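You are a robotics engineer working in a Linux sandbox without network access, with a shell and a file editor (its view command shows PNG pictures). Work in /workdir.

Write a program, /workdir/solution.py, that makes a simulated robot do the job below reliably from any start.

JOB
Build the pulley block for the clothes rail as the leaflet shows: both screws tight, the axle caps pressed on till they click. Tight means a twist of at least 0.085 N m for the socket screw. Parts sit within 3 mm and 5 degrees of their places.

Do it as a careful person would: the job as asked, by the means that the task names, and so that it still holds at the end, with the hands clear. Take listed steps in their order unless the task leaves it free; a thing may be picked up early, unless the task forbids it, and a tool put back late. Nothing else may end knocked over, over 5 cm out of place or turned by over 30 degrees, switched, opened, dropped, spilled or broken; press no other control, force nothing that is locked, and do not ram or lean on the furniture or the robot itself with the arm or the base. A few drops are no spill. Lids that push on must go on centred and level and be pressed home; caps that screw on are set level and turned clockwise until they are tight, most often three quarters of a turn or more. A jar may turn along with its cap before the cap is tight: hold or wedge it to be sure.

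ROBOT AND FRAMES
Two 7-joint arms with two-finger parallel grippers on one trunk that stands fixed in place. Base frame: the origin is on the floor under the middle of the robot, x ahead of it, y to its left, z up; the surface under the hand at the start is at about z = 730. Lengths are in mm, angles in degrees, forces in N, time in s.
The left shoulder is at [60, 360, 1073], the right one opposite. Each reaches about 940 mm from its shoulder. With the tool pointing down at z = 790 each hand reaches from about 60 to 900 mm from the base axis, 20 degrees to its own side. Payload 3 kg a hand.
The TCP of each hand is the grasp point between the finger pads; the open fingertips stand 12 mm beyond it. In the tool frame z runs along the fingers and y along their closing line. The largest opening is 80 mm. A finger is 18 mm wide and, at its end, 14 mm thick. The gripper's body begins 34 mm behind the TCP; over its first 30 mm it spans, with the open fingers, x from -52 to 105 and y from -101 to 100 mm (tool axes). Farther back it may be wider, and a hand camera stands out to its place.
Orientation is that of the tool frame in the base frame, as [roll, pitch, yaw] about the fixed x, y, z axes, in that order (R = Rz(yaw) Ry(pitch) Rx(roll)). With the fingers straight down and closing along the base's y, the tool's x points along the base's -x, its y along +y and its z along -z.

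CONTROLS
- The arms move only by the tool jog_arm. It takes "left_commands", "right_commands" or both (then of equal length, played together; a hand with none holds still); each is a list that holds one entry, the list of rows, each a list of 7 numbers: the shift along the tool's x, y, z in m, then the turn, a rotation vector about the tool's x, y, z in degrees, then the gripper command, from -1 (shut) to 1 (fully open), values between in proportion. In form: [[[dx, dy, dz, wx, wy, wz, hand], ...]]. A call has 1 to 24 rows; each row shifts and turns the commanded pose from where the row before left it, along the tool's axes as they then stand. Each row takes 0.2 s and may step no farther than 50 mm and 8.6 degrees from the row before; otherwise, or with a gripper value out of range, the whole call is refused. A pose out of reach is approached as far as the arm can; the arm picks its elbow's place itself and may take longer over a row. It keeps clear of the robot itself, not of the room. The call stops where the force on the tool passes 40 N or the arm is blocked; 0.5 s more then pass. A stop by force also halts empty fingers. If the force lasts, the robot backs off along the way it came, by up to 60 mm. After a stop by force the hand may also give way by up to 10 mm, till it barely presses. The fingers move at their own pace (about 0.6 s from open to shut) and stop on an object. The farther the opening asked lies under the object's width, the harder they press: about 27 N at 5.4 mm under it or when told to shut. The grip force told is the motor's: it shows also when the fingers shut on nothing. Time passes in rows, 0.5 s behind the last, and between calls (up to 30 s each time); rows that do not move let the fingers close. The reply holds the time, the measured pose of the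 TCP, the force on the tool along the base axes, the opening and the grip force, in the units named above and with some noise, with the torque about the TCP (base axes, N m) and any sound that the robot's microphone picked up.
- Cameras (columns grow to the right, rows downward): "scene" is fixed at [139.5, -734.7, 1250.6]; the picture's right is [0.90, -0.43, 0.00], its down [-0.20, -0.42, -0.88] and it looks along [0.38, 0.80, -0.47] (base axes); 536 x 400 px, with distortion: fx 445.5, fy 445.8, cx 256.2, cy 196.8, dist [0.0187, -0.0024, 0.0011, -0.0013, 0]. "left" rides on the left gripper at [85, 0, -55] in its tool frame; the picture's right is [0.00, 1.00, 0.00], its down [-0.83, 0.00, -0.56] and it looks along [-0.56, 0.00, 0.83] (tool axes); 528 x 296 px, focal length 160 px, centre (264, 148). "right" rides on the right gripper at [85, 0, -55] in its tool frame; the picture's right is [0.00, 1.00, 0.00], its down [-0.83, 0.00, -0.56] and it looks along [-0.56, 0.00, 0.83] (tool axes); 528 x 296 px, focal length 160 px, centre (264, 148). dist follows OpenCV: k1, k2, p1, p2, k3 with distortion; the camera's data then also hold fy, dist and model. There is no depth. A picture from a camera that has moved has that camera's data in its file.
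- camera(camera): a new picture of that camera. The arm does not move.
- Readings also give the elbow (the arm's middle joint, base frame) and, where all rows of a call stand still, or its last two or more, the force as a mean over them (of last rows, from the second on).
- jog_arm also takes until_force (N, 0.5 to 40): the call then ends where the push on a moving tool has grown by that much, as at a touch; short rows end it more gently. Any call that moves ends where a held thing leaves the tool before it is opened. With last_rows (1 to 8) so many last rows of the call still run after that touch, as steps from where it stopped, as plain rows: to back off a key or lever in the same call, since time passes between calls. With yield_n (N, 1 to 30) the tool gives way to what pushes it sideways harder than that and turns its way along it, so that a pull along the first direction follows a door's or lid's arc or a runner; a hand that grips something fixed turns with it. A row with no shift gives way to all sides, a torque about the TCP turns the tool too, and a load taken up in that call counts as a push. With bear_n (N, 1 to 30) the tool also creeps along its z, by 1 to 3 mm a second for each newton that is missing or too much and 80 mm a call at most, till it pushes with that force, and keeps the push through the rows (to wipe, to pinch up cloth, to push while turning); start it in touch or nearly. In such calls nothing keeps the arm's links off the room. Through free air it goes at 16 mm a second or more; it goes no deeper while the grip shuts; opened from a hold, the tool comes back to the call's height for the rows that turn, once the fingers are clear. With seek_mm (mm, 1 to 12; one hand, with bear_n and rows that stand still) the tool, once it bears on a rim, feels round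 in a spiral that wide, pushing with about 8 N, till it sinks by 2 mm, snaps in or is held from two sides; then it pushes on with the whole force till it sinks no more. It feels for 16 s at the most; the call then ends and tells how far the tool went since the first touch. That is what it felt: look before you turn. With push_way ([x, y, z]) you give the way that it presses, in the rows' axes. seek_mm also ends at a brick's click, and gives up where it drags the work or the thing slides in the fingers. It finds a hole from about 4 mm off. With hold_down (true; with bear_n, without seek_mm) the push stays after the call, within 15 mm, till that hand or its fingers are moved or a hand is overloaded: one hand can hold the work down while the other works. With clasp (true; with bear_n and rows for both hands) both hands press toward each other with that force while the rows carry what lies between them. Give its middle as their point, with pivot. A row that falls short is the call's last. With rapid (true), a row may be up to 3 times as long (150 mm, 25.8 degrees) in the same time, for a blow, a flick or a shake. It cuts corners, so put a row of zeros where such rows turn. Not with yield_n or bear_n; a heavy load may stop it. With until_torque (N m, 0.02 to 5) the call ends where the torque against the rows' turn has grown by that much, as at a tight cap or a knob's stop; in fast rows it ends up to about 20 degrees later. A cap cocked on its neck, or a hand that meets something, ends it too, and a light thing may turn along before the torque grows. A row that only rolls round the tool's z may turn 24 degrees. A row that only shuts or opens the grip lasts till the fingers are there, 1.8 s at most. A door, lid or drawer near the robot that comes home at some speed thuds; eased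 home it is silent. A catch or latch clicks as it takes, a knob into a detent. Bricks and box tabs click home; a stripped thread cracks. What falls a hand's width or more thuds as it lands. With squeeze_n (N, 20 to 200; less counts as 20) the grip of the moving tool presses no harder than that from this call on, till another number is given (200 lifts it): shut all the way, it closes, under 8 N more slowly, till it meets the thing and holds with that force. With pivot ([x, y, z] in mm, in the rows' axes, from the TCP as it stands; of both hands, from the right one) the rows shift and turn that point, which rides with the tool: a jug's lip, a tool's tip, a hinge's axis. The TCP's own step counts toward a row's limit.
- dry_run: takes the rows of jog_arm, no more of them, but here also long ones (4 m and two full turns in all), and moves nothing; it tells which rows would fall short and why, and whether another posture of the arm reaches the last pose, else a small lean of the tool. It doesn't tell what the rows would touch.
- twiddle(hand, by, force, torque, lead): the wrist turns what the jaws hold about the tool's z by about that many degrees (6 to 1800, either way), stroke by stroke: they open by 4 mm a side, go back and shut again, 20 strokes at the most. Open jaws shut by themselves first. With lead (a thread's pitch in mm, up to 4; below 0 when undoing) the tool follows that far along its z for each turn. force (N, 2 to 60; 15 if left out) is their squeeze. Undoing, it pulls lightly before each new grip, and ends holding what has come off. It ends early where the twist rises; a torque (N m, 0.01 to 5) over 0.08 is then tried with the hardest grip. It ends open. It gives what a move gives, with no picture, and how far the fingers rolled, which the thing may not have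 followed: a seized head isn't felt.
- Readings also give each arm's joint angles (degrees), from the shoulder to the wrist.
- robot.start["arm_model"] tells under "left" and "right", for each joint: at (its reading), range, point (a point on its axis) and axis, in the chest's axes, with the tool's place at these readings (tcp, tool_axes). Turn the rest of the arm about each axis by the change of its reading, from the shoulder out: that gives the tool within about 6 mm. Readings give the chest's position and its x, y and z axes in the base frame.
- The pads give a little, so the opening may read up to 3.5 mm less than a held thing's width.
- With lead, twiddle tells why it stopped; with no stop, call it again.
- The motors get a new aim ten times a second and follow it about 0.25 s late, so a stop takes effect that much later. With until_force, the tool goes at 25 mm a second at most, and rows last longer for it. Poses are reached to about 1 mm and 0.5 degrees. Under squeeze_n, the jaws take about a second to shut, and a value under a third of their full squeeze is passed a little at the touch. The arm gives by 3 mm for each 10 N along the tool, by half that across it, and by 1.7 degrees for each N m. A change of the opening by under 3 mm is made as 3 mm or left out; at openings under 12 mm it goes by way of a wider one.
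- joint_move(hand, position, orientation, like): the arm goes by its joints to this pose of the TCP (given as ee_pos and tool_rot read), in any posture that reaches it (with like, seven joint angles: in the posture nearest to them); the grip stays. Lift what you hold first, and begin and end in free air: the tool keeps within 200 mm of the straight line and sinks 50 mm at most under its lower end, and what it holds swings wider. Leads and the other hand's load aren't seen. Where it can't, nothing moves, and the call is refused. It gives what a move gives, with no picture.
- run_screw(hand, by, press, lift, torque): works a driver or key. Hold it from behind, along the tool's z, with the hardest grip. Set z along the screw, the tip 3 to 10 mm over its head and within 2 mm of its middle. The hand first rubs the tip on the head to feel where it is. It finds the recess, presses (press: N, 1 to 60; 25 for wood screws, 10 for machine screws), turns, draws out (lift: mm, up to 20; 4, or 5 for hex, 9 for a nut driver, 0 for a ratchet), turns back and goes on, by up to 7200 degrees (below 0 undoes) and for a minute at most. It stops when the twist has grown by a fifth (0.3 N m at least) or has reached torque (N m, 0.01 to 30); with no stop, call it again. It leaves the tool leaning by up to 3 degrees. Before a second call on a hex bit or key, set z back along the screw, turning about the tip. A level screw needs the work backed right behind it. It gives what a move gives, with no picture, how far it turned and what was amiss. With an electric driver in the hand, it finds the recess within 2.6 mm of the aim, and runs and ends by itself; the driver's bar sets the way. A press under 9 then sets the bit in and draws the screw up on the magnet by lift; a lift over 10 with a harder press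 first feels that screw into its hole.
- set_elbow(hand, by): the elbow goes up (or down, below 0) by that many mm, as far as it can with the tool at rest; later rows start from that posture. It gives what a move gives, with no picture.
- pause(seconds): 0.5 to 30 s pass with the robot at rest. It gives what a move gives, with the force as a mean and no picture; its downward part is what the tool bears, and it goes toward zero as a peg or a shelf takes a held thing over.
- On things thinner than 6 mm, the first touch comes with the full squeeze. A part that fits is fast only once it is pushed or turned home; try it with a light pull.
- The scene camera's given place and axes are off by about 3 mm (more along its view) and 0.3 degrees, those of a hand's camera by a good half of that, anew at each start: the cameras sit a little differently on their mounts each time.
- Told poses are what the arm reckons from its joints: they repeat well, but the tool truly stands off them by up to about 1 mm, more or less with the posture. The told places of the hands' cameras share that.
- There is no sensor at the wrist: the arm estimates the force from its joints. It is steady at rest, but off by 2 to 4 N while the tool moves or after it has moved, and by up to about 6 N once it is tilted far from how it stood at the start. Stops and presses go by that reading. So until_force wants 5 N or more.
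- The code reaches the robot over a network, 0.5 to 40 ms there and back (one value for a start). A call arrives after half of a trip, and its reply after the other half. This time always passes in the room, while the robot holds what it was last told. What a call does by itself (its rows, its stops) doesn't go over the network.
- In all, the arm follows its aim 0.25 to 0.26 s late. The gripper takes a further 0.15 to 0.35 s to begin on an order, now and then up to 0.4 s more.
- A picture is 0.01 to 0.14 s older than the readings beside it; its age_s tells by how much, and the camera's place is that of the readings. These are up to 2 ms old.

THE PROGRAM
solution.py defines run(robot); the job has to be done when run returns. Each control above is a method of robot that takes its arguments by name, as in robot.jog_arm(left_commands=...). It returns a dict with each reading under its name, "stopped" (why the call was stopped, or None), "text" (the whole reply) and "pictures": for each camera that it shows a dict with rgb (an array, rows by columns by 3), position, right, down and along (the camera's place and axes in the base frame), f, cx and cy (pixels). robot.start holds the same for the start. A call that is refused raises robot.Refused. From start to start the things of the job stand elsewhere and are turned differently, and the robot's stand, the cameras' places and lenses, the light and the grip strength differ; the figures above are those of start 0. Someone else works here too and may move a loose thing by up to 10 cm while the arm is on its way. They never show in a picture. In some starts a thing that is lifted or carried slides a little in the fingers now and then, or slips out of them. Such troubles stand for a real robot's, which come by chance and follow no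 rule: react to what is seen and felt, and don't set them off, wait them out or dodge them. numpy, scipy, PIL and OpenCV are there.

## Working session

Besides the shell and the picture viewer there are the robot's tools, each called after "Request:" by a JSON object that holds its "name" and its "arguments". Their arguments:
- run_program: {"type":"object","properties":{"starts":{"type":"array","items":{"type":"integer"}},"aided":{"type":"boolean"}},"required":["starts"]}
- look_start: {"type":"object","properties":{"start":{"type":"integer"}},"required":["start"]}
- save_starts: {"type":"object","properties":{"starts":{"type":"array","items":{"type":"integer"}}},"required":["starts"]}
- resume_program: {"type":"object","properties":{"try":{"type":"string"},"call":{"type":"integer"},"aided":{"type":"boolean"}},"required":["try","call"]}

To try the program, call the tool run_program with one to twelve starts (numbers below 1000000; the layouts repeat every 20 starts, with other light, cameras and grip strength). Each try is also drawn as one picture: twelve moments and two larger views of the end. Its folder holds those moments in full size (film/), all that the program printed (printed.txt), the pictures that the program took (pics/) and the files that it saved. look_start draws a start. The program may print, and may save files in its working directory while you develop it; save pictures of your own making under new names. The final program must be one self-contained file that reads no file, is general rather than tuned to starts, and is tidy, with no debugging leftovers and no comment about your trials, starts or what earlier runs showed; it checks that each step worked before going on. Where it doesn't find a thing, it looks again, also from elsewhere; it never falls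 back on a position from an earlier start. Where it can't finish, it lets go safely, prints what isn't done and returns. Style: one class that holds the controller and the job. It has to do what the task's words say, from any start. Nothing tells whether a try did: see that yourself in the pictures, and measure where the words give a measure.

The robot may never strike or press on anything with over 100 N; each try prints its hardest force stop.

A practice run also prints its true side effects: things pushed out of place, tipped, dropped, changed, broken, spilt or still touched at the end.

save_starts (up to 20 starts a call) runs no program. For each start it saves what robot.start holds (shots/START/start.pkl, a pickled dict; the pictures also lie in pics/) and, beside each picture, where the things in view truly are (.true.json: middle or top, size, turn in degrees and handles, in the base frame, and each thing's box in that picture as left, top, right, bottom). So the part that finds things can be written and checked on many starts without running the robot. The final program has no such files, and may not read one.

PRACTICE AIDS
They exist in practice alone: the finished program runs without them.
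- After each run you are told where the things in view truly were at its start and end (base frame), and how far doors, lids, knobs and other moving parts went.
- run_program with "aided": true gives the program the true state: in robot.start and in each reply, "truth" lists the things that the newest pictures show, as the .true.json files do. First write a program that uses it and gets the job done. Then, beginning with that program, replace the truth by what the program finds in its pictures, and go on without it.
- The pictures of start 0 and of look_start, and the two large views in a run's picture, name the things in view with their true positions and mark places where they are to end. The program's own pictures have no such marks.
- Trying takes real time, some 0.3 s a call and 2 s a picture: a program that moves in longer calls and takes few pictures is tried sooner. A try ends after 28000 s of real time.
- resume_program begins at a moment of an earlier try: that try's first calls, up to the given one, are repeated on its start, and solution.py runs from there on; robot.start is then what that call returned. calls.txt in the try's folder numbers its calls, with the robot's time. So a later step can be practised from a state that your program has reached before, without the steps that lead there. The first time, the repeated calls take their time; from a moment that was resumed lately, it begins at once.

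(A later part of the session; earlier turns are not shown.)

```bash
cd /workdir/dev; cat collect.py; cat base1.py; cat ld.py vt.py mont.py t_parts.py t_col.py; cat ../layouts.txt | head -60; ls ../runs
```

```text
import numpy as np, cv2, pickle
from scipy.spatial.transform import Rotation as Rot
DOWN=np.array([[-1.,0,0],[0,1,0],[0,0,-1]])
def Rz(a): return Rot.from_euler('z',a,degrees=True).as_matrix()
def Ry(a): return Rot.from_euler('y',a,degrees=True).as_matrix()
def Rx(a): return Rot.from_euler('x',a,degrees=True).as_matrix()
def Y(a): return Rz(a)@DOWN
class B:
    def __init__(s,robot):
        s.r=robot; s.last=robot.start; s.g={h:(1. if s.last[h+'_finger_force']<5 else -1.) for h in ('left','right')}; s.f=open('log.txt','w',buffering=1)
        s.cmd={h:s.pose(h) for h in s.g}; s.n=0
    def log(s,*a): print(s.n,*a,file=s.f)
    def pose(s,h):
        return np.array(s.last[h+'_ee_pos']),Rot.from_euler('xyz',s.last[h+'_tool_rot'],degrees=True).as_matrix()
    def call(s,name,**kw):
        s.n+=1; r=getattr(s.r,name)(**kw)
        if 'clock' in r: s.last=r
        return r
    def extra(s):
        return ' | '.join(l for l in s.last['text'].split('\n') if not l.startswith(('left_','right_','chest','clock','left joints','right joints','truth')))
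    def rep(s,h,tag,p=None,R=None):
        q,Q=s.pose(h)
        s.log(tag,h[0],q,*(('err',np.round(q-p,1),np.round(Rot.from_matrix(Q@R.T).as_rotvec(degrees=True),1)) if p is not None else (s.last[h+'_tool_rot'],)),'F',s.last[h+'_contact_force'],'w',s.last[h+'_width'],s.last[h+'_finger_force'],'t',s.last['clock'],s.extra())
    def move(s,h,p,R=None,g=None,step=45,rstep=8,pad=0,**kw):
        p0,R0=s.cmd[h]; p=np.array(p,float)
        if R is None: R=R0
        if g is not None: s.g[h]=g
        rv=Rot.from_matrix(R0.T@R).as_rotvec(degrees=True)
        n=max(1,int(np.ceil(max(np.linalg.norm(p-p0)/step,np.linalg.norm(rv)/rstep))))
        rows=[];Rc=R0
        for i in range(n):
            rows.append(list(Rc.T@(p-p0)/n/1000)+list(rv/n)+[s.g[h]])
            Rc=Rc@Rot.from_rotvec(rv/n,degrees=True).as_matrix()
        rows+=[[0]*6+[s.g[h]]]*pad
        for i in range(0,len(rows),24):
            s.call('jog_arm',**{h+'_commands':[[[float(v) for v in r] for r in rows[i:i+24]]]},**kw)
            if s.last['stopped']: break
        s.rep(h,'move',p,R)
        q,Q=s.pose(h)
        s.cmd[h]=(q,Q) if s.last['stopped'] or np.linalg.norm(q-p)>2 else (p,R)
        return s.last['stopped']
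    def still(s,h,n=1,g=None,**kw):
        if g is not None: s.g[h]=g
        s.call('jog_arm',**{h+'_commands':[[[0]*6+[float(s.g[h])]]*n]},**kw); s.rep(h,'still %s'%kw)
        if 'bear_n' in kw: s.cmd[h]=s.pose(h)
    def cam(s,h,tag=''):
        r=s.call('camera',camera=h); s.log('cam',h,tag); return r['pictures'][h]
def W(w): return w/40-1
def run(robot):
    b=B(robot); data=[]
    T=robot.start['truth']; T=T['things'] if isinstance(T,dict) else T
    c=[t for t in T if t['name']=='lower cheek'][0]['centre']; cx,cy=c[0],c[1]-1
    def snap(h,tag):
        r=b.call('camera',camera=h); t=r.get('truth') or b.last.get('truth')
        data.append(dict(tag=tag,hand=h,pic=r['pictures'][h],pos=b.last[h+'_ee_pos'],rot=b.last[h+'_tool_rot'],width=b.last[h+'_width'],truth=t))
    park={'left':[330,450,1000],'right':[330,-450,1000]}
    b.move('right',park['right'],DOWN)
    for h,s in (('left',1),('right',-1)):
        b.move(h,[cx-130,cy+s*170,950],DOWN); snap(h,'survey')
        b.move(h,[cx+70,cy+s*200,950],DOWN); snap(h,'survey')
        b.move(h,[cx+60,cy,900],DOWN)
        for yaw in (s*70,0,-s*90):
            b.move(h,[cx+(49 if yaw else 85),cy,830],Y(yaw)); snap(h,'calib')
        b.move(h,[cx+49,cy,900],DOWN)
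        for t in T:
            x,y,z=t['centre']; n=t['name']
            if n in ('pulley board','pulley leaflet','lower cheek','upper cheek') or (y>cy)!=(s>0): continue
            if n in ('axle','socket screw') and x>cx-27: continue
            top=t['foot_top_z'][1]
            if n=='hex screwdriver':
                b.move(h,[x,y,915],Y(22.5)); snap(h,n+' hover'); continue
            near=np.hypot(x-cx-65,y-cy+255)<150
            b.move(h,[x+45,y,900],DOWN); snap(h,n+' high')
            if near and abs(x-cx-65)<60: continue
            b.move(h,[x,y,900],DOWN,g=0.5)
            b.move(h,[x,y,max(top+45,812 if abs(abs(y-cy)-165)<70 else 0)],DOWN); snap(h,n+' hover')
            b.move(h,[x,y,900],DOWN,g=1)
        b.move(h,park[h],DOWN)
    pickle.dump(dict(data=data,truth=T,start=robot.start['pictures']),open('data.pkl','wb'))
import numpy as np, cv2, pickle
from scipy.spatial.transform import Rotation as Rot
DOWN=np.array([[-1.,0,0],[0,1,0],[0,0,-1]])
def Rz(a): return Rot.from_euler('z',a,degrees=True).as_matrix()
def Ry(a): return Rot.from_euler('y',a,degrees=True).as_matrix()
def Rx(a): return Rot.from_euler('x',a,degrees=True).as_matrix()
def Y(a): return Rz(a)@DOWN
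class B:
    def __init__(s,robot):
        s.r=robot; s.last=robot.start; s.g={h:(1. if s.last[h+'_finger_force']<5 else -1.) for h in ('left','right')}; s.f=open('log.txt','w',buffering=1)
        s.cmd={h:s.pose(h) for h in s.g}; s.n=0
    def log(s,*a): print(s.n,*a,file=s.f)
    def pose(s,h):
        return np.array(s.last[h+'_ee_pos']),Rot.from_euler('xyz',s.last[h+'_tool_rot'],degrees=True).as_matrix()
    def call(s,name,**kw):
        s.n+=1; r=getattr(s.r,name)(**kw)
        if 'clock' in r: s.last=r
        return r
    def extra(s):
        return ' | '.join(l for l in s.last['text'].split('\n') if not l.startswith(('left_','right_','chest','clock','left joints','right joints','truth')))
    def rep(s,h,tag,p=None,R=None):
        q,Q=s.pose(h)
        s.log(tag,h[0],q,*(('err',np.round(q-p,1),np.round(Rot.from_matrix(Q@R.T).as_rotvec(degrees=True),1)) if p is not None else (s.last[h+'_tool_rot'],)),'F',s.last[h+'_contact_force'],'w',s.last[h+'_width'],s.last[h+'_finger_force'],'t',s.last['clock'],s.extra())
    def move(s,h,p,R=None,g=None,step=45,rstep=8,pad=0,**kw):
        p0,R0=s.cmd[h]; p=np.array(p,float)
        if R is None: R=R0
        if g is not None: s.g[h]=g
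        rv=Rot.from_matrix(R0.T@R).as_rotvec(degrees=True)
        n=max(1,int(np.ceil(max(np.linalg.norm(p-p0)/step,np.linalg.norm(rv)/rstep))))
        rows=[];Rc=R0
        for i in range(n):
            rows.append(list(Rc.T@(p-p0)/n/1000)+list(rv/n)+[s.g[h]])
            Rc=Rc@Rot.from_rotvec(rv/n,degrees=True).as_matrix()
        rows+=[[0]*6+[s.g[h]]]*pad
        for i in range(0,len(rows),24):
            s.call('jog_arm',**{h+'_commands':[[[float(v) for v in r] for r in rows[i:i+24]]]},**kw)
            if s.last['stopped']: break
        s.rep(h,'move',p,R)
        q,Q=s.pose(h)
        s.cmd[h]=(q,Q) if s.last['stopped'] or np.linalg.norm(q-p)>2 else (p,R)
        return s.last['stopped']
    def still(s,h,n=1,g=None,**kw):
        if g is not None: s.g[h]=g
        s.call('jog_arm',**{h+'_commands':[[[0]*6+[float(s.g[h])]]*n]},**kw); s.rep(h,'still %s'%kw)
        if 'bear_n' in kw: s.cmd[h]=s.pose(h)
    def cam(s,h,tag=''):
        r=s.call('camera',camera=h); s.log('cam',h,tag); return r['pictures'][h]
def W(w): return w/40-1
import pickle, numpy as np
def load(run):
    D=pickle.load(open(f'/workdir/runs/{run}/data.pkl','rb'))
    for d in D['data']:
        d['pic']={k:(np.array(v) if isinstance(v,list) else v) for k,v in d['pic'].items()}
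    return D
import numpy as np, cv2, json, pickle
from PIL import Image
def load(path):
    d=json.load(open(path+'.json')); d={k:(np.array(v) if isinstance(v,list) else v) for k,v in d.items()}
    d['rgb']=np.array(Image.open(path+'.png').convert('RGB')); return d
def proj(c,P):
    q=np.asarray(P,float)-c['position']; z=q@c['along']; x=q@c['right']/z; y=q@c['down']/z
    if 'dist' in c:
        k1,k2,p1,p2,k3=c['dist']; r2=x*x+y*y; s=1+k1*r2+k2*r2*r2+k3*r2**3
        x,y=x*s+2*p1*x*y+p2*(r2+2*x*x),y*s+p1*(r2+2*y*y)+2*p2*x*y
    return np.stack([c['cx']+c['f']*x,c['cy']+c.get('fy',c['f'])*y],-1)
def ortho(c,x,y,z,hx,hy,s=6,grid=10,gain=1.0,off=-0.5):
    xs=x+hx-(np.arange(int(2*hx*s))+.5)/s; ys=y+hy-(np.arange(int(2*hy*s))+.5)/s
    X,Y=np.meshgrid(xs,ys,indexing='ij'); uv=proj(c,np.stack([X,Y,0*X+z],-1)).astype(np.float32)+off
    im=cv2.remap(c['rgb'],uv[...,0],uv[...,1],cv2.INTER_CUBIC)
    im=np.clip(255*(im/255.)**(1/gain),0,255).astype(np.uint8)
    if grid:
        for gx in np.arange(-(hx//grid)*grid,hx+.1,grid):
            for gy in np.arange(-(hy//grid)*grid,hy+.1,grid):
                cv2.drawMarker(im,(int((hy-gy)*s),int((hx-gx)*s)),(255,0,0) if gx==0 or gy==0 else (0,255,255),cv2.MARKER_CROSS,5,1)
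    return im
def save(n,ims,cols=1):
    h=max(i.shape[0] for i in ims); w=max(i.shape[1] for i in ims)
    W=np.zeros((h*((len(ims)+cols-1)//cols),w*cols,3),np.uint8)
    for k,i in enumerate(ims):
        if i.ndim==2: i=np.dstack([i]*3)
        W[(k//cols)*h:(k//cols)*h+i.shape[0],(k%cols)*w:(k%cols)*w+i.shape[1]]=i
    Image.fromarray(W).save(n)
import sys
from PIL import Image
# mont.py out cols scale rot files...
out,cols,sc,rot=sys.argv[1],int(sys.argv[2]),float(sys.argv[3]),int(sys.argv[4])
ims=[Image.open(f).convert('RGB').rotate(rot) for f in sys.argv[5:]]
ims=[i.resize((int(i.width*sc),int(i.height*sc)),Image.LANCZOS) for i in ims]
w=max(i.width for i in ims);h=max(i.height for i in ims)
W=Image.new('RGB',(w*cols,h*((len(ims)+cols-1)//cols)))
for k,i in enumerate(ims): W.paste(i,((k%cols)*w,(k//cols)*h))
W.save(out)
from t_cal2 import *
from shapes import *
import pickle
def truthpose(t):
    c=np.array(t['centre'],float); n=t['name']; z0,z1=t['foot_top_z']
    if n=='hanging eye':
        a=np.radians(t['yaw']); c[:2]+=16.5*np.array([np.cos(a),np.sin(a)]); return pose(c,t['yaw']+90)
    if n=='hex screwdriver': c[2]=844
    if t['tilt']==0:
        base=min((730,742,746),key=lambda b:abs(b-z0)); 
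        if n!='hex screwdriver': c[2]=base-P[n].solids[:,5].min()
    return pose(c)
if __name__=='__main__':
  out={}; res={}
  for r in ['011_start24','011_start25','011_start29','011_start32']:
    D=load(r)
    for h in ('left','right'):
        x,(m,l,u),Vs=calib(D,h,LOWER,UPPER); out[r,h]=(m,l,u); c=[t for t in D['truth'] if t['name']=='lower cheek'][0]['centre']
        off=l[:2,3]-[c[0],c[1]-2]; print(r,h,' '.join('%5.2f'%v for v in x))
        ds=[d for d in D['data'] if d['hand']==h]
        for d0,d in zip(ds,ds[1:]):
            if not d['tag'].endswith('hover'): continue
            n=d['tag'][:-6]; V=mkview(d,m); Vs=[V]+([mkview(d0,m)] if d0['tag']==n+' high' else [])
            t=min([t for t in D['truth'] if t['name']==n],key=lambda t:np.hypot(*(np.array(t['centre'][:2])-d['pos'][:2])))
            if t['tilt']: continue
            T=truthpose(t); T[:2,3]+=off; ter=np.full((2,2),{'axle':762,'socket screw':762,'hex screwdriver':790}.get(n,0.))
            f=lambda Vs,sp: fit_edges([(V,P[n]) for V in Vs],lambda y:[np.linalg.inv(V.camera)@nudged(T,y) for V in Vs],sp,terrain=ter)
            y=f([V],[2,2,0,0,0,3*(n=='hanging eye')]); y1=f(Vs,[2,2,.5,0,0,3*(n=='hanging eye')]); y2=f(Vs,[2,2,2,3,3,3*(n=='hanging eye')]); y3=f([V],[2,2,4,0,0,3*(n=='hanging eye')])
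            res.setdefault(n,[]).append(np.r_[y[:2],y1[:3],y2[:5],y3[2]])
  np.set_printoptions(linewidth=200,suppress=True)
  for n,v in res.items(): print('%16s'%n,np.round(np.mean(v,0),1),np.round(np.std(v,0),1))
  pickle.dump(out,open('cal.pkl','wb'))
from tv import *
import pickle, json, os, glob
def startviews(s):
    S=pickle.load(open(f'../shots/{s}/start.pkl','rb')); out=[]
    T={}
    for f in glob.glob(f'../shots/{s}/pics/*.true.json'):
        for t in json.load(open(f))['things']: T[t['name'],tuple(t['centre'])]=t
    for h in ('left','right'):
        c={k:(np.array(v) if isinstance(v,list) else v) for k,v in S['pictures'][h].items()}
        out.append(mkview(dict(pic=c,pos=S[h+'_ee_pos'],rot=S[h+'_tool_rot'],width=80)))
    return out,list(T.values())
if __name__=='__main__':
  ims=[]
  for s in sorted(map(int,os.listdir('../shots'))):
    Vs,T=startviews(s); ims.append(cv2.resize(Vs[s%2].rgb[::-1,::-1],None,fx=.62,fy=.62,interpolation=cv2.INTER_AREA))
  vt.save('../a.png',ims,6)
--- 0 [487.0, 246.2, 980.1] [-180.0, 0.0, 180.0] [563.3, -173.2, 1080.0] [-180.0, 0.0, -180.0] [0.1, 0.0, 1072.9] [ 139.5 -734.7 1250.6] (400, 536, 3) 445.5 160.1 160.1 (296, 528, 3)
    axle [395.0, 165.0, 769.0] [10.0, 10.0, 46.0] -90.0 0
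    axle [450.0, 165.0, 769.0] [10.0, 10.0, 46.0] -90.0 0
    axle cap [306.0, -115.0, 748.0] [19.0, 19.0, 13.0] -177.0 0
    axle cap [483.0, -209.0, 748.0] [19.0, 19.0, 13.0] 33.0 0
    flanged bush [277.0, 128.0, 751.0] [24.0, 24.0, 18.0] 54.0 0
    flanged bush [376.0, -12.0, 751.0] [24.0, 24.0, 18.0] 100.0 0
    hanging eye [471.0, 339.0, 741.0] [63.0, 30.0, 22.0] -49.0 0
    hex screwdriver [540.0, -255.0, 815.0] [28.0, 28.0, 138.0] -90.0 0
    large sheave [606.0, 285.0, 749.0] [50.0, 50.0, 15.0] -171.0 0
    lower cheek [475.0, 1.0, 748.0] [178.0, 52.0, 12.0] -90.0 0
    pulley board [445.0, 0.0, 760.0] [580.0, 370.0, 60.0] -90.0 0
    small sheave [585.0, 192.0, 749.0] [40.0, 40.0, 15.0] 137.0 0
    socket screw [445.0, -165.0, 769.0] [10.0, 10.0, 46.0] -90.0 0
    socket screw [495.0, -165.0, 769.0] [10.0, 10.0, 46.0] -90.0 0
    spacer [364.0, -314.0, 741.0] [20.0, 20.0, 22.0] 142.0 0
    upper cheek [573.0, 1.0, 758.0] [178.0, 52.0, 12.0] -90.0 0
--- 1 [551.8, 233.1, 1073.1] [-180.0, 0.0, -179.9] [512.8, -217.3, 991.6] [-180.0, -0.1, 180.0] [-0.1, -0.0, 1073.2] [  195.4 -1156.5  1198. ] (400, 536, 3) 550.1 160.1 160.1 (296, 528, 3)
    axle [395.0, 165.0, 769.0] [10.0, 10.0, 46.0] -90.0 0
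    axle [450.0, 165.0, 769.0] [10.0, 10.0, 46.0] -90.0 0
    axle cap [381.0, -210.0, 748.0] [19.0, 19.0, 13.0] 69.0 0
    axle cap [461.0, -346.0, 736.0] [19.0, 19.0, 13.0] -120.0 0
    flanged bush [376.0, 312.0, 739.0] [24.0, 24.0, 18.0] 107.0 0
    flanged bush [302.0, 29.0, 751.0] [24.0, 24.0, 18.0] -95.0 0
    hanging eye [303.0, 122.0, 753.0] [63.0, 30.0, 22.0] -144.0 0
    hex screwdriver [540.0, -255.0, 815.0] [28.0, 28.0, 138.0] -90.0 0
    large sheave [607.0, 289.0, 749.0] [50.0, 50.0, 15.0] -106.0 0
    lower cheek [475.0, 1.0, 748.0] [178.0, 52.0, 12.0] -90.0 0
    pulley board [445.0, 0.0, 760.0] [580.0, 370.0, 60.0] -90.0 0
    small sheave [524.0, 324.0, 737.0] [40.0, 40.0, 15.0] -62.0 0
    socket screw [445.0, -165.0, 769.0] [10.0, 10.0, 46.0] -90.0 0
    socket screw [495.0, -165.0, 769.0] [10.0, 10.0, 46.0] -90.0 0
    spacer [305.0, -99.0, 753.0] [20.0, 20.0, 22.0] 123.0 0
    upper cheek [573.0, 1.0, 758.0] [178.0, 52.0, 12.0] -90.0 0
--- 2 [516.3, 90.0, 985.8] [180.0, 0.0, -179.9] [533.0, -258.8, 1023.7] [-180.0, 0.0, -180.0] [-0.1, -0.0, 1072.9] [ 105.3 -888.1 1172.6] (400, 536, 3) 511.8 160.1 160.1 (296, 528, 3)
    axle [395.0, 115.0, 769.0] [10.0, 10.0, 46.0] -90.0 0
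    axle [450.0, 115.0, 769.0] [10.0, 10.0, 46.0] -90.0 0
    axle cap [379.0, -403.0, 736.0] [19.0, 19.0, 13.0] 23.0 0
    axle cap [444.0, -391.0, 736.0] [19.0, 19.0, 13.0] -114.0 0
    flanged bush [274.0, 46.0, 751.0] [24.0, 24.0, 18.0] -74.0 0
    flanged bush [417.0, 182.0, 751.0] [24.0, 24.0, 18.0] 142.0 0
    hanging eye [298.0, -100.0, 753.0] [63.0, 30.0, 22.0] 65.0 0
    hex screwdriver [540.0, -305.0, 815.0] [28.0, 28.0, 138.0] -90.0 0
    large sheave [568.0, 109.0, 749.0] [50.0, 50.0, 15.0] 171.0 0
    lower cheek [475.0, -49.0, 748.0] [178.0, 52.0, 12.0] -90.0 0
    pulley board [445.0, -50.0, 760.0] [580.0, 370.0, 60.0] -90.0 0
    small sheave [610.0, 182.0, 749.0] [40.0, 40.0, 15.0] 125.0 0
    socket screw [445.0, -215.0, 769.0] [10.0, 10.0, 46.0] -90.0 0
    socket screw [495.0, -215.0, 769.0] [10.0, 10.0, 46.0] -90.0 0
    spacer [307.0, -291.0, 753.0] [20.0, 20.0, 22.0] 124.0 0
    upper cheek [573.0, -49.0, 758.0] [178.0, 52.0, 12.0] -90.0 0
--- 3 [476.6, 303.8, 1052.7] [180.0, 0.0, 179.9] [508.7, -131.7, 981.4] [180.0, 0.0, -180.0] [0.2, 0.0, 1073.0] [ 291.9 -723.  1146.4] (400, 536, 3) 475.2 160.1 160.1 (296, 528, 3)
    axle [395.0, 215.0, 769.0] [10.0, 10.0, 46.0] -90.0 0
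    axle [450.0, 215.0, 769.0] [10.0, 10.0, 46.0] -90.0 0
    axle cap [491.0, -159.0, 748.0] [19.0, 19.0, 13.0] -12.0 0
    axle cap [308.0, -237.0, 748.0] [19.0, 19.0, 13.0] -119.0 0
    flanged bush [452.0, 392.0, 739.0] [24.0, 24.0, 18.0] -77.0 0
    flanged bush [296.0, 228.0, 751.0] [24.0, 24.0, 18.0] 62.0 0
    hanging eye [318.0, -23.0, 753.0] [63.0, 30.0, 22.0] -77.0 0
    hex screwdriver [540.0, -205.0, 815.0] [28.0, 28.0, 138.0] -90.0 0
002_start0
003_start0
004_start0
005_start0
006_start0
007_start0
008_start0
009_start0
010_start0
011_start24
011_start25
011_start29
011_start32
```

View /workdir/start0/pics/000_scene.png

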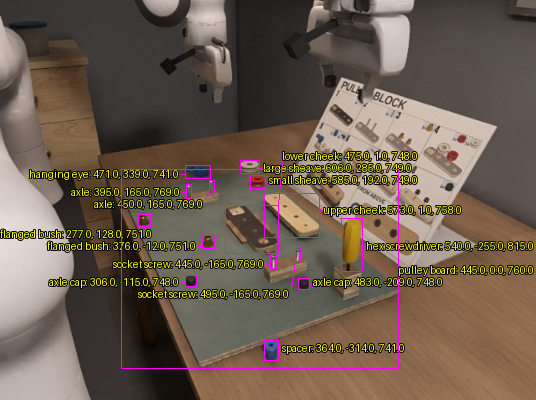

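View /workdir/start0/pics/000_right.png

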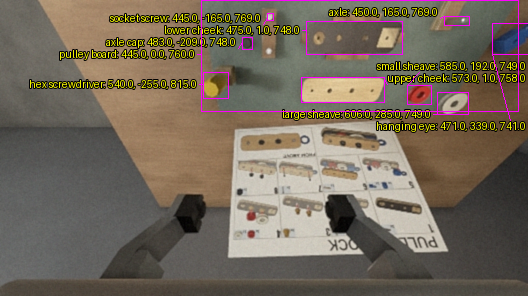

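```bash
cd /workdir/runs; for r in 008_start0 009_start0 010_start0; do echo == $r; ls $r | tr '\n' ' '; echo; cut -c1-230 $r/log.txt | head -70; done 2>/dev/null | cut -c1-210 | head -150
```

```text
== 008_start0
calls.txt film film.png log.txt pics printed.txt solution.py 
1 move r [475.5 -65.7 849.6] err [ 0.  -0.7 -0.4] [ 0.2 -0.1 -0.1] F [0.3, 0.0, 0.7] w 20.4 0.1 t 177.5 
2 move r [476.  -65.  801.4] err [ 0.5  0.  -0.3] [-0.1  0.1  0.3] F [0.7, 0.3, 0.2] w 20.4 0.1 t 178.4 
3 cam right 
4 [{'name': 'socket screw', 'centre': [475.0, -65.0, 772.0], 'size': [10.0, 10.0, 46.0], 'yaw': -90.0, 'tilt': 0, 'foot_top_z': [749.0, 795.0]}, {'name': 'socket screw', 'centre': [475.0, 71.0, 772.0], 'size': 
5 twiddle r [474.6 -66.2 799.7] [-179.6, 0.0, 68.9] F [-0.6, -0.7, 0.8] w 15.6 0.1 t 240.6 fingers rolled: 1010.0 | strokes: 7
5 [0.06, -0.11, 0.09]
6 cam right 
7 [{'name': 'socket screw', 'centre': [474.0, -66.0, 769.0], 'size': [10.0, 10.0, 46.0], 'yaw': -20.0, 'tilt': 0, 'foot_top_z': [746.0, 792.0]}, {'name': 'socket screw', 'centre': [475.0, 70.0, 772.0], 'size': 
8 twiddle r [475.  -66.4 798.9] [-179.3, 0.0, 77.7] F [0.9, 0.4, 0.6] w 16.0 0.0 t 301.4 fingers rolled: 890.0 | strokes: 6
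8 [-0.1, 0.05, 0.02]
9 cam right 
10 [{'name': 'socket screw', 'centre': [474.0, -66.0, 767.0], 'size': [10.0, 10.0, 46.0], 'yaw': 168.0, 'tilt': 0, 'foot_top_z': [744.0, 790.0]}, {'name': 'socket screw', 'centre': [475.0, 70.0, 772.0], 'size':
11 twiddle r [474.5 -66.7 799.8] [-179.6, -0.8, 136.0] F [0.0, 1.0, 0.5] w 14.6 0.1 t 366.7 fingers rolled: 544.0 | strokes: 8
11 [-0.02, -0.09, 0.05]
12 cam right 
13 [{'name': 'socket screw', 'centre': [474.0, -66.0, 767.0], 'size': [10.0, 10.0, 46.0], 'yaw': 105.0, 'tilt': 0, 'foot_top_z': [744.0, 790.0]}, {'name': 'socket screw', 'centre': [476.0, 70.0, 772.0], 'size':
14 move r [475.4 -65.5 796.9] err [-0.1 -0.5 -0.1] [-0.1 -0.2  0.1] F [0.0, 0.6, -0.4] w 21.6 0.1 t 370.9 
15 still {} r [475.3 -65.2 797. ] [-179.9, 0.0, -119.9] F [-1.1, 1.7, -0.8] w 8.6 26.8 t 372.0 
15 [0.05, -0.06, 0.09]
16 move r [475.4 -65.4 797. ] err [-0.1 -0.4  0. ] [-0.1 -0.1  0.1] F [-0.2, 1.1, 0.3] w 8.8 26.9 t 373.4 
16 [-0.09, -0.16, 0.05]
17 move r [475.7 -65.5 797. ] err [ 0.2 -0.5  0. ] [-0.1 -0.1  0. ] F [0.8, -0.1, -0.2] w 8.8 27.2 t 374.9 
17 [-0.02, -0.02, 0.0]
18 move r [475.9 -65.7 797. ] err [ 0.4 -0.7  0. ] [-0.1 -0.  -0.2] F [1.1, 0.1, 0.1] w 8.6 27.1 t 376.4 
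18 [-0.01, -0.04, 0.05]
19 move r [476.  -65.3 797.1] err [ 0.5 -0.3  0.1] [-0.1 -0.1 -0.1] F [2.1, 0.4, -1.0] w 8.4 27.0 t 377.8 
19 [-0.06, -0.19, 0.0]
20 move r [475.9 -65.3 797. ] err [ 0.4 -0.3  0. ] [-0.2 -0.1  0.1] F [-0.1, -1.8, 1.3] w 8.4 26.8 t 379.3 
20 [-0.07, 0.07, 0.01]
21 move r [475.9 -65.6 797. ] err [ 0.4 -0.6  0. ] [-0.2 -0.2 -0. ] F [3.1, -1.5, 0.9] w 8.6 27.0 t 380.6 
21 [0.02, 0.01, 0.17]
22 move r [475.9 -65.8 797. ] err [ 0.4 -0.8  0. ] [-0.4 -0.1 -0.1] F [0.1, -2.8, -0.2] w 8.8 26.6 t 382.0 
22 [-0.13, -0.09, 0.07]
23 move r [475.8 -66.1 796.9] err [ 0.3 -1.1 -0.1] [-0.3 -0.2 -0.2] F [1.3, -2.5, 0.3] w 8.8 26.9 t 383.5 
23 [-0.06, 0.02, 0.03]
24 move r [475.5 -66.1 796.9] err [ 0.  -1.1 -0.1] [-0.1 -0.3 -0.1] F [-1.5, -3.0, 1.1] w 8.8 26.8 t 384.8 
24 [-0.1, -0.12, 0.02]
25 move r [475.5 -66.3 796.9] err [ 0.  -1.3 -0.1] [-0.4 -0.  -0.2] F [-1.9, -2.8, 1.1] w 8.4 26.8 t 386.4 
25 [0.06, -0.18, 0.1]
26 cam right 
27 [{'name': 'socket screw', 'centre': [474.0, -65.0, 767.0], 'size': [10.0, 10.0, 46.0], 'yaw': 105.0, 'tilt': 0, 'foot_top_z': [744.0, 790.0]}, {'name': 'socket screw', 'centre': [476.0, 71.0, 772.0], 'size':
28 still {} r [475.7 -64.9 797.2] [179.8, 0.2, 139.8] F [-0.9, -0.1, 0.1] w 22.4 0.1 t 388.6 
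28 [0.13, -0.24, -0.02]
29 cam right 
30 [{'name': 'socket screw', 'centre': [474.0, -65.0, 767.0], 'size': [10.0, 10.0, 46.0], 'yaw': 105.0, 'tilt': 0, 'foot_top_z': [744.0, 790.0]}, {'name': 'socket screw', 'centre': [476.0, 71.0, 772.0], 'size':
== 009_start0
calls.txt film film.png log.txt pics printed.txt solution.py 
1 move r [474.9 -65.2 848.6] err [-0.1 -0.2 -1.4] [ 0.3 -0.1  0.3] F [0.3, 0.6, 0.0] w 20.4 0.1 t 181.1 
2 move r [475.6 -65.4 798. ] err [ 0.6 -0.4  0. ] [-0.2  0.1  0.1] F [-0.6, 1.0, 0.2] w 20.4 0.1 t 182.0 
2 [42.8, 23.7, -6.6, 134.4, 6.7, 22.4, -139.5]
3 rows r [474.9 -64.4 797.9] [179.5, 0.0, -9.3] F [0.8, 0.5, 0.2] w 18.4 0.1 t 187.8 
3    M [-0.06, 0.09, -0.06] [([475.0, -65.0, 772.0], 28.0, 0), ([540.0, -255.0, 815.0], -90.0, 0)]
4 rows r [475.1 -64.6 798.2] [179.9, -0.1, -9.7] F [0.6, 0.1, 1.1] w 18.6 0.1 t 193.3 
4    M [-0.01, -0.03, -0.02] [([475.0, -65.0, 771.0], 147.0, 0), ([540.0, -255.0, 815.0], -90.0, 0)]
5 rows r [474.9 -64.5 798.3] [179.5, 0.2, -9.7] F [-0.3, -0.3, 0.4] w 18.6 0.1 t 199.2 
5    M [0.12, -0.09, 0.01] [([476.0, -65.0, 770.0], -95.0, 0), ([540.0, -255.0, 815.0], -90.0, 0)]
6 rows r [475.2 -65.2 798.2] [179.7, 0.0, -9.6] F [-0.3, -0.1, 1.5] w 18.6 0.0 t 204.9 
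6    M [-0.01, -0.17, 0.07] [([475.0, -65.0, 770.0], 23.0, 0), ([540.0, -255.0, 815.0], -90.0, 0)]
7 rows r [475.8 -65.2 799.1] [179.8, 0.2, -9.8] F [-0.6, 0.1, -0.1] w 18.4 0.0 t 210.7 
7    M [0.11, -0.12, 0.01] [([475.0, -65.0, 769.0], 144.0, 0), ([540.0, -255.0, 815.0], -90.0, 0)]
8 rows r [474.8 -64.9 798.4] [179.7, -0.1, -9.5] F [-0.2, 2.1, 0.0] w 18.4 0.0 t 216.4 
8    M [-0.26, 0.0, -0.05] [([476.0, -65.0, 768.0], -98.0, 0), ([540.0, -255.0, 815.0], -90.0, 0)]
9 rows r [475.2 -65.  798.2] [179.6, 0.0, -9.6] F [1.2, 1.7, -0.6] w 18.4 0.0 t 222.2 
9    M [-0.14, 0.1, -0.07] [([475.0, -65.0, 768.0], 21.0, 0), ([540.0, -255.0, 815.0], -90.0, 0)]
10 rows r [475.  -65.  798.1] [179.9, 0.1, -9.9] F [0.7, -1.0, -0.3] w 18.4 0.1 t 228.1 
10    M [0.21, 0.06, -0.01] [([476.0, -65.0, 767.0], 141.0, 0), ([540.0, -255.0, 815.0], -90.0, 0)]
11 rows r [475.7 -65.1 797.8] [179.9, 0.1, -9.4] F [0.5, 0.0, -0.8] w 18.0 0.1 t 233.8 
11    M [0.06, -0.07, -0.05] [([475.0, -65.0, 767.0], 102.0, 0), ([540.0, -255.0, 815.0], -90.0, 0)]
12 cam right 
13 still {} r [474.9 -64.8 797.9] [179.9, 0.2, -10.2] F [0.6, 0.5, -0.8] w 21.2 0.1 t 235.1 
13    M [0.01, 0.09, -0.06] [([475.0, -65.0, 767.0], 102.0, 0), ([540.0, -255.0, 815.0], -90.0, 0)]
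14 move r [475.1 -65.  929.9] err [ 0.1  0.  -0.1] [-0.1  0.3 -0.8] F [-0.5, 0.7, -0.3] w 60.0 0.0 t 237.8 
15 move r [ 536.8 -255.3  910.5] err [-3.2 -0.3  0.5] [ 0.   0.1 -0.8] F [0.0, 0.1, 2.3] w 60.0 0.0 t 240.8 
16 move r [ 540.7 -255.3  858.5] err [ 0.7 -0.3 -0.5] [-0.1  0.   0.1] F [-1.7, 0.9, 0.2] w 60.0 0.0 t 241.9 
17 still {} r [ 540.8 -255.4  858.6] [-179.9, -0.1, 179.3] F [-1.5, 1.0, 0.2] w 27.6 26.9 t 243.5 
18 move r [ 539.8 -255.1  929.1] err [-0.2 -0.1 -0.9] [-0.1  0.   0.2] F [0.8, 1.8, -1.4] w 27.6 27.2 t 244.9 
19 move r [475.2 -65.9 928.6] err [ 0.7 -0.4 -1.4] [-0.1 -0.1 -0.1] F [0.3, 1.1, -1.3] w 27.6 26.7 t 249.2 
20 move r [473.7 -65.4 907.4] err [-0.8  0.1 -0.6] [-0.1 -0.   0.2] F [-1.5, 0.4, 1.2] w 27.6 26.8 t 249.9 
21 cam right 
22 move r [473.6 -64.9 902.5] err [-0.9  0.6  7.5] [-0.1 -0.   0.2] F [-0.7, 0.4, 2.1] w 27.6 27.0 t 251.6 stopped in row 6 (right hand): the force on the tool changed by as much as was asked; the commanded pos
22    M [-0.12, -0.21, 0.25] [([475.0, -65.0, 767.0], 102.0, 0), ([474.0, -65.0, 859.0], 61.0, 0)]
23 rows r [474.8 -65.3 898.7] [179.9, 0.2, -44.9] F [0.5, 1.2, -1.4] w 27.6 27.2 t 252.7 
23    M [-0.02, -0.17, 0.16] [([474.0, -65.0, 767.0], 102.0, 0), ([475.0, -65.0, 855.0], 46.0, 0)]
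24 rows r [474.1 -64.8 898.6] [-179.9, -0.3, -59.4] F [-0.9, -0.9, 5.7] w 27.6 26.5 t 253.9 
24    M [0.03, -0.2, 0.25] [([474.0, -65.0, 767.0], 99.0, 0), ([474.0, -65.0, 855.0], 31.0, 0)]
25 rows r [474.3 -65.5 898.3] [-179.9, -0.1, -74.4] F [-0.6, -1.8, 7.8] w 27.4 27.7 t 255.0 
25    M [0.0, -0.2, 0.39] [([474.0, -65.0, 767.0], 90.0, 0), ([474.0, -65.0, 855.0], 22.0, 0)]
26 rows r [473.6 -64.5 897.8] [-179.8, 0.0, -89.5] F [0.5, 0.5, 4.7] w 25.6 26.8 t 256.1 
26    M [0.06, -0.03, 0.29] [([474.0, -65.0, 767.0], 90.0, 0), ([474.0, -66.0, 855.0], 23.0, 0)]
27 cam right 
28 rows r [473.8 -64.5 897.8] [-179.9, -0.2, -94.3] F [0.8, 0.4, 5.9] w 25.6 26.7 t 257.5 
28    M [0.09, 0.04, 0.42] [([474.0, -65.0, 767.0], 86.0, 0), ([474.0, -66.0, 855.0], 18.0, 0)]
29 rows r [473.9 -64.5 897.8] [-179.8, -0.1, -98.9] F [0.5, 1.9, 3.8] w 25.6 27.4 t 258.8 
29    M [-0.23, -0.15, 0.38] [([474.0, -65.0, 767.0], 82.0, 0), ([474.0, -66.0, 855.0], 14.0, 0)]
30 cam right 
31 rows r [473.8 -64.3 897.8] [-179.8, -0.1, -103.9] F [0.9, 0.4, 4.7] w 25.6 27.1 t 260.2 
31    M [0.08, -0.22, 0.53] [([474.0, -65.0, 767.0], 77.0, 0), ([474.0, -66.0, 855.0], 9.0, 0)]
32 rows r [474.  -64.2 897.8] [-179.8, -0.1, -108.7] F [1.8, 1.0, 4.0] w 25.6 27.2 t 261.5 
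32    M [-0.01, 0.08, 0.54] [([474.0, -65.0, 767.0], 73.0, 0), ([474.0, -66.0, 855.0], 5.0, 0)]
33 cam right 
34 rows r [474.1 -64.3 897.8] [-179.8, 0.0, -113.8] F [0.3, 2.0, 3.1] w 25.6 26.9 t 262.9 
34    M [-0.13, -0.18, 0.61] [([474.0, -66.0, 767.0], 68.0, 0), ([474.0, -66.0, 855.0], 0.0, 0)]
35 rows r [474.1 -64.5 897.8] [-179.8, 0.1, -118.9] F [0.0, 3.0, 4.2] w 25.6 26.7 t 264.2 
35    M [-0.13, -0.29, 0.66] [([474.0, -66.0, 767.0], 63.0, 0), ([474.0, -66.0, 855.0], -5.0, 0)]
36 cam right 
37 rows r [474.3 -64.6 897.8] [-179.9, 0.1, -123.4] F [0.2, 0.8, 4.8] w 25.6 27.1 t 265.6 
37    M [0.02, -0.12, 0.64] [([474.0, -66.0, 767.0], 59.0, 0), ([474.0, -66.0, 855.0], -9.0, 0)]
38 rows r [474.3 -64.5 897.7] [-179.7, 0.2, -128.5] F [0.7, 1.4, 5.1] w 26.0 27.4 t 266.9 
38    M [-0.08, -0.2, 0.67] [([474.0, -66.0, 767.0], 56.0, 0), ([474.0, -66.0, 855.0], -12.0, 0)]
39 cam right 
40 rows r [474.3 -64.8 897.5] [-179.8, 0.0, -133.7] F [1.3, 1.7, 4.5] w 26.6 26.6 t 268.3 
40    M [-0.13, -0.04, 0.53] [([474.0, -66.0, 767.0], 55.0, 0), ([474.0, -66.0, 855.0], -13.0, 0)]
41 rows r [474.5 -65.4 897.3] [-179.9, 0.1, -139.1] F [1.6, 0.7, 3.6] w 27.2 27.2 t 269.6 
41    M [-0.09, 0.06, 0.55] [([474.0, -66.0, 767.0], 55.0, 0), ([474.0, -66.0, 855.0], -13.0, 0)]
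42 cam right 
43 rows r [474.2 -65.5 897.2] [-179.9, 0.2, -144.0] F [1.2, -1.7, 4.9] w 27.4 26.5 t 271.0 
43    M [0.13, -0.02, 0.4] [([474.0, -66.0, 767.0], 55.0, 0), ([474.0, -65.0, 855.0], -13.0, 0)]
== 010_start0
calls.txt film film.png log.txt pics printed.txt solution.py 
1 move r [ 306.  -115.4  849.4] err [ 0.  -0.4 -0.6] [ 0.1 -0.2 -0.2] F [1.5, 0.9, -0.2] w 36.4 0.1 t 177.9 
2 move r [ 305.9 -114.8  756. ] err [-0.1  0.2  0.5] [0.1 0.2 0.2] F [-0.2, 2.0, 0.6] w 36.4 0.1 t 179.4 
3 still {} r [ 305.8 -115.3  756. ] [179.9, 0.0, -180.0] F [0.4, 1.5, 1.4] w 18.0 27.3 t 180.6 
4 move r [ 306.6 -115.6  825.2] err [ 0.6 -0.6  0.2] [0.  0.2 0.2] F [0.6, -0.4, 0.3] w 18.0 27.0 t 181.9 
5 cam right 
6 move r [474.7  25.4 824.2] err [-0.3  0.4 -0.8] [-0.2  0.3  0.1] F [0.5, -0.3, -0.3] w 18.0 27.1 t 183.4 
7 move r [475.1  25.5 809.5] err [0.1 0.5 0.5] [-0.  -0.  -0.1] F [-0.5, -0.3, -0.1] w 18.0 27.3 t 184.2 
8 cam right 
9 move r [475.3  25.1 799.4] err [0.3 0.1 4.4] [-0.1 -0.   0. ] F [-0.5, 0.1, 1.0] w 18.0 27.0 t 186.3 stopped in row 7 (right hand): the force on the tool changed by as much as was asked; the commanded pose no
9    M [0.01, -0.14, 0.05] [([475.0, 25.0, 792.0], -176.0, 1), ([483.0, -209.0, 748.0], 33.0, 0)]
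10 still {'bear_n': 10} r [475.8  25.7 799.2] [-179.8, -0.2, -179.9] F [-0.6, -0.1, 9.8] w 18.0 26.6 t 188.0 
10    M [-0.12, -0.11, -0.03] [([476.0, 26.0, 791.0], -176.0, 1), ([483.0, -209.0, 748.0], 33.0, 0)]
11 still {'bear_n': 16} r [475.9  25.8 798. ] [-179.8, -0.1, 180.0] F [-1.2, -1.3, 14.1] w 18.0 26.7 t 189.8 heard: snap
11    M [-0.22, -0.14, 0.03] [([476.0, 26.0, 790.0], -176.0, 1), ([483.0, -209.0, 748.0], 33.0, 0)]
12 still {'bear_n': 22} r [476.3  25.8 797.9] [-179.9, 0.0, 180.0] F [-0.8, -1.3, 21.1] w 18.0 27.1 t 191.5 
12    M [-0.25, -0.08, 0.04] [([476.0, 26.0, 790.0], -176.0, 1), ([483.0, -209.0, 748.0], 33.0, 0)]
13 still {'bear_n': 28} r [476.7  25.9 797.8] [-179.9, 0.0, 180.0] F [-1.8, -3.1, 27.2] w 18.0 26.6 t 193.2 
13    M [-0.24, -0.03, 0.04] [([477.0, 26.0, 790.0], -176.0, 2), ([483.0, -209.0, 748.0], 33.0, 0)]
14 cam right 
15 move r [477.1  25.2 797.9] err [ 0.4 -0.7 -1.4] [ 0.3 -0.1  0.3] F [-1.3, -2.6, 24.8] w 18.0 27.3 t 194.4 
15    M [-0.23, -0.2, -0.02] [([477.0, 25.0, 790.0], -176.0, 3), ([483.0, -209.0, 748.0], 33.0, 0)]
16 still {} r [476.6  24.5 798.2] [-179.9, 0.0, -179.7] F [-0.8, 0.9, -1.0] w 30.0 0.1 t 196.7 
17 move r [473.1  24.  822.4] err [ -1.9  -1.  -12.6] [ 0.  -0.1  0.4] F [0.1, 0.5, 0.2] w 30.0 0.1 t 197.4 
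18 cam right 
18    M [-0.02, -0.05, -0.1] [([476.0, 24.0, 791.0], -176.0, 2), ([483.0, -209.0, 748.0], 33.0, 0)]
19 move r [ 483.  -209.1  849.7] err [ 0.  -0.1 -0.3] [-0.1  0.2  0.3] F [-0.6, 0.6, -0.7] w 36.0 0.0 t 200.3 
20 move r [ 482.6 -208.1  755.7] err [-0.4  0.9  0.2] [-0.1 -0.  -0.3] F [-0.9, -0.8, 0.5] w 36.0 0.1 t 201.9 
21 still {} r [ 482.6 -208.3  755.7] [179.8, -0.2, -90.0] F [-0.7, -0.5, 0.2] w 18.2 27.0 t 203.2 
22 move r [ 482.6 -208.6  825.2] err [-0.4  0.4  0.2] [-0.1 -0.  -0.2] F [0.0, 0.6, 0.4] w 18.2 27.2 t 204.6 
```

```bash
cd /workdir/runs; grep -h -o "stopped in row.*" */log.txt | cut -c1-300 | sort | uniq -c | sort -rn | head; sed -n '/^def run/,$p' 009_start0/solution.py; sed -n '/^def run/,$p' 006_start0/solution.py; tail -22 010_start0/log.txt | cut -c1-200
```

```text
      2 stopped in row 7 (right hand): the force on the tool changed by as much as was asked; the commanded pose now lies on the row's line, as far along as the tool got
      2 stopped in row 5 (left hand): the force on the tool changed by as much as was asked; the commanded pose now lies on the row's line, as far along as the tool got
      2 stopped in row 14 (right hand): the force on the tool changed by as much as was asked; the commanded pose now lies on the row's line, as far along as the tool got
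      1 stopped in row 6 (right hand): the force on the tool changed by as much as was asked; the commanded pose now lies on the row's line, as far along as the tool got
      1 stopped in row 4 (left hand): the force on the tool changed by as much as was asked; the commanded pose now lies on the row's line, as far along as the tool got
      1 stopped in row 15 (left hand): the force on the tool changed by as much as was asked; the commanded pose now lies on the row's line, as far along as the tool got
      1 stopped in row 14 (left hand): the force on the tool changed by as much as was asked; the commanded pose now lies on the row's line, as far along as the tool got
      1 stopped in row 13 (right hand): the force on the tool changed by as much as was asked; the commanded pose now lies on the row's line, as far along as the tool got
def run(robot):
    b=B(robot)
    h='right'
    def tr():
        r=b.last
        T=r['truth']['things'] if isinstance(r['truth'],dict) else r['truth']
        b.log('   M',b.last[h+'_moment'],[(t['centre'],t['yaw'],t['tilt']) for t in T if t['name'] in('socket screw','hex screwdriver') and t['centre'][1]<0])
    def rows(rs,**kw):
        b.call('jog_arm',right_commands=[[[float(v) for v in r] for r in rs]],**kw); b.rep(h,'rows'); tr(); b.cmd[h]=b.pose(h)
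    b.move(h,[475,-65,850],Y(170),g=W(20))
    b.cmd[h]=b.pose(h)
    b.move(h,[475,-65,798],Y(170)); b.log(b.last['right_joint angles'])
    for k in range(9):
        rows([[0]*6+[-1]]+[[0,0,24/360/1000,0,0,24,-1]]*10+[[0]*6+[W(18)]]+[[0,0,-24/360/1000,0,0,-24,W(18)]]*10)
    b.cam(h); b.still(h); tr()
    b.move(h,[475,-65,930],Y(90),g=W(60))
    b.move(h,[540,-255,910],Y(0)); b.cmd[h]=b.pose(h)
    b.move(h,[540,-255,859],step=20)
    b.still(h,g=-1)
    b.move(h,[540,-255,930],step=20)
    b.move(h,[474.5,-65.5,930],Y(150)); b.cmd[h]=b.pose(h)
    b.move(h,[474.5,-65.5,908],Y(150)); b.cam(h)
    b.move(h,[474.5,-65.5,895],Y(150),step=2,until_force=5); tr()
    for k in range(4):
        rows([[0,0,0,0,0,5,-1]]*3,bear_n=8)
    b.cam(h)
    for k in range(24):
        rows([[0,0,0,0,0,2.5,-1]]*2+[[0]*6+[-1]]*2)
        if k%2: b.cam(h)
        if b.last[h+'_moment'][2]>1: break
    b.cam(h); b.still(h); tr()
def run(robot):
    b=B(robot)
    def pick(h,x,y,z,yaw,w,up=835,op=20):
        b.move(h,[x,y,up],Y(yaw),g=W(min(80,w+op)))
        b.move(h,[x,y,z+35]); b.cam(h,'over')
        b.move(h,[x,y,z],step=15)
        b.still(h,g=-1)
        b.move(h,[x,y,up],step=20); b.cam(h,'held')
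    def put(h,x,y,z0,z1,yaw,w,f=10,up=835):
        b.move(h,[x,y,up],Y(yaw))
        b.move(h,[x,y,z0+3],step=20); b.cam(h,'above')
        if b.move(h,[x,y,z1-3],step=3,until_force=6) and b.pose(h)[0][2]>z1+1.5:
            b.still(h,3,bear_n=f,seek_mm=4)
            b.move(h,list(b.pose(h)[0][:2])+[z1-3],step=3,until_force=6)
        b.still(h,g=W(w+10))
        b.move(h,[x,y,up],step=20); b.cam(h,'after')
    h='left'
    a=np.radians(-49)
    pick(h,471+16.5*np.cos(a),339+16.5*np.sin(a),752,-49,30); put(h,475,71,776,772,-90,30)
    b.move(h,[400,430,1000],DOWN)
    h='right'
    pick(h,364,-314,751,90,20); put(h,475,-65,775,771,90,20)
    pick(h,573,1,761,90,52); put(h,475,1,801,781,90,52)
    b.move(h,[475,0,835],DOWN,g=1); b.cam(h)
    pick(h,445,-165,796,0,10,up=850); put(h,475,-65,834,800,0,10,up=850)
    pick(h,495,-165,796,0,10,up=850); put(h,475,71,834,800,0,10,up=850)
    b.cam('scene')
31    M [-0.61, 0.05, 0.06] [([476.0, 25.0, 791.0], -176.0, 1), ([476.0, -24.0, 790.0], -57.0, 1)]
32 cam right 
33 move r [477.2 -24.3 796.2] err [ 0.2  0.  -1.5] [ 0.1 -0.1  0. ] F [-2.6, -1.0, 26.1] w 18.2 27.7 t 218.5 
33    M [-0.46, -0.06, 0.04] [([476.0, 25.0, 791.0], -176.0, 1), ([476.0, -24.0, 790.0], -56.0, 2)]
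34 still {} r [476.9 -24.6 796.4] [-179.9, 0.2, 179.5] F [-1.6, 0.5, -1.1] w 30.2 0.1 t 220.6 
35 move r [473.3 -26.2 822.8] err [ -1.7  -1.2 -12.2] [ 0.3  0.3 -0. ] F [-0.5, 1.2, -1.0] w 30.2 0.0 t 221.3 
36 cam right 
36    M [-0.02, -0.1, 0.01] [([476.0, 25.0, 791.0], -176.0, 1), ([476.0, -25.0, 791.0], -56.0, 0)]
37 move r [475.2 -65.7 930.2] err [ 0.2 -0.7  0.2] [ 0.2 -0.2  0.2] F [0.2, 0.6, -1.1] w 50.2 0.1 t 222.7 
38 move r [ 541.1 -253.5  910.3] err [1.1 1.5 0.3] [ 0.2 -0.1  0.2] F [-1.3, -0.1, 0.1] w 50.2 0.0 t 225.0 
39 move r [ 540.2 -255.9  858.3] err [ 0.2 -0.9 -0.7] [-0.   0.  -0.1] F [-0.6, -0.1, -0.9] w 50.2 0.1 t 226.1 
40 still {} r [ 540.2 -255.8  858.4] [179.9, 0.2, -157.4] F [-0.8, 0.2, -0.8] w 25.6 26.7 t 228.0 
41 move r [ 539.6 -255.8  928.9] err [-0.4 -0.8 -1.1] [0. 0. 0.] F [0.0, 0.0, -0.2] w 25.6 26.6 t 229.5 
42 cam right 
42    M [0.04, -0.17, 0.04] [([475.0, -65.0, 772.0], -90.0, 0), ([475.0, 71.0, 772.0], -90.0, 0), ([539.0, -255.0, 886.0], -90.0, 1)]
43 move r [ 540.2 -255.5  905.8] err [ 0.2 -0.5 -0.2] [ 0.  -0.1 -0.1] F [0.3, 0.0, 0.6] w 25.6 26.8 t 230.4 
44 cam right 
45 move r [ 540.2 -255.2  858.7] err [ 0.2 -0.2  3.7] [-0.   0.  -0.1] F [-0.6, -0.9, 0.2] w 25.6 26.7 t 233.8 stopped in row 13 (right hand): the force on the tool changed by as much as was asked; th
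45    M [0.16, -0.13, 0.08] [([475.0, -65.0, 772.0], -90.0, 0), ([475.0, 71.0, 772.0], -90.0, 0), ([540.0, -255.0, 815.0], -90.0, 1)]
46 still {} r [ 540.  -256.   858.5] [179.9, 0.2, -157.4] F [-0.1, -0.6, -0.2] w 49.6 0.0 t 235.7 
47 move r [ 539.9 -256.1  929.3] err [-0.1 -1.1 -0.7] [0. 0. 0.] F [0.2, 0.1, -0.3] w 49.6 0.0 t 237.0 
47    M [0.03, -0.13, -0.17] [([475.0, -65.0, 772.0], -90.0, 0), ([475.0, 71.0, 772.0], -90.0, 0), ([540.0, -254.0, 815.0], -90.0, 0)]
```

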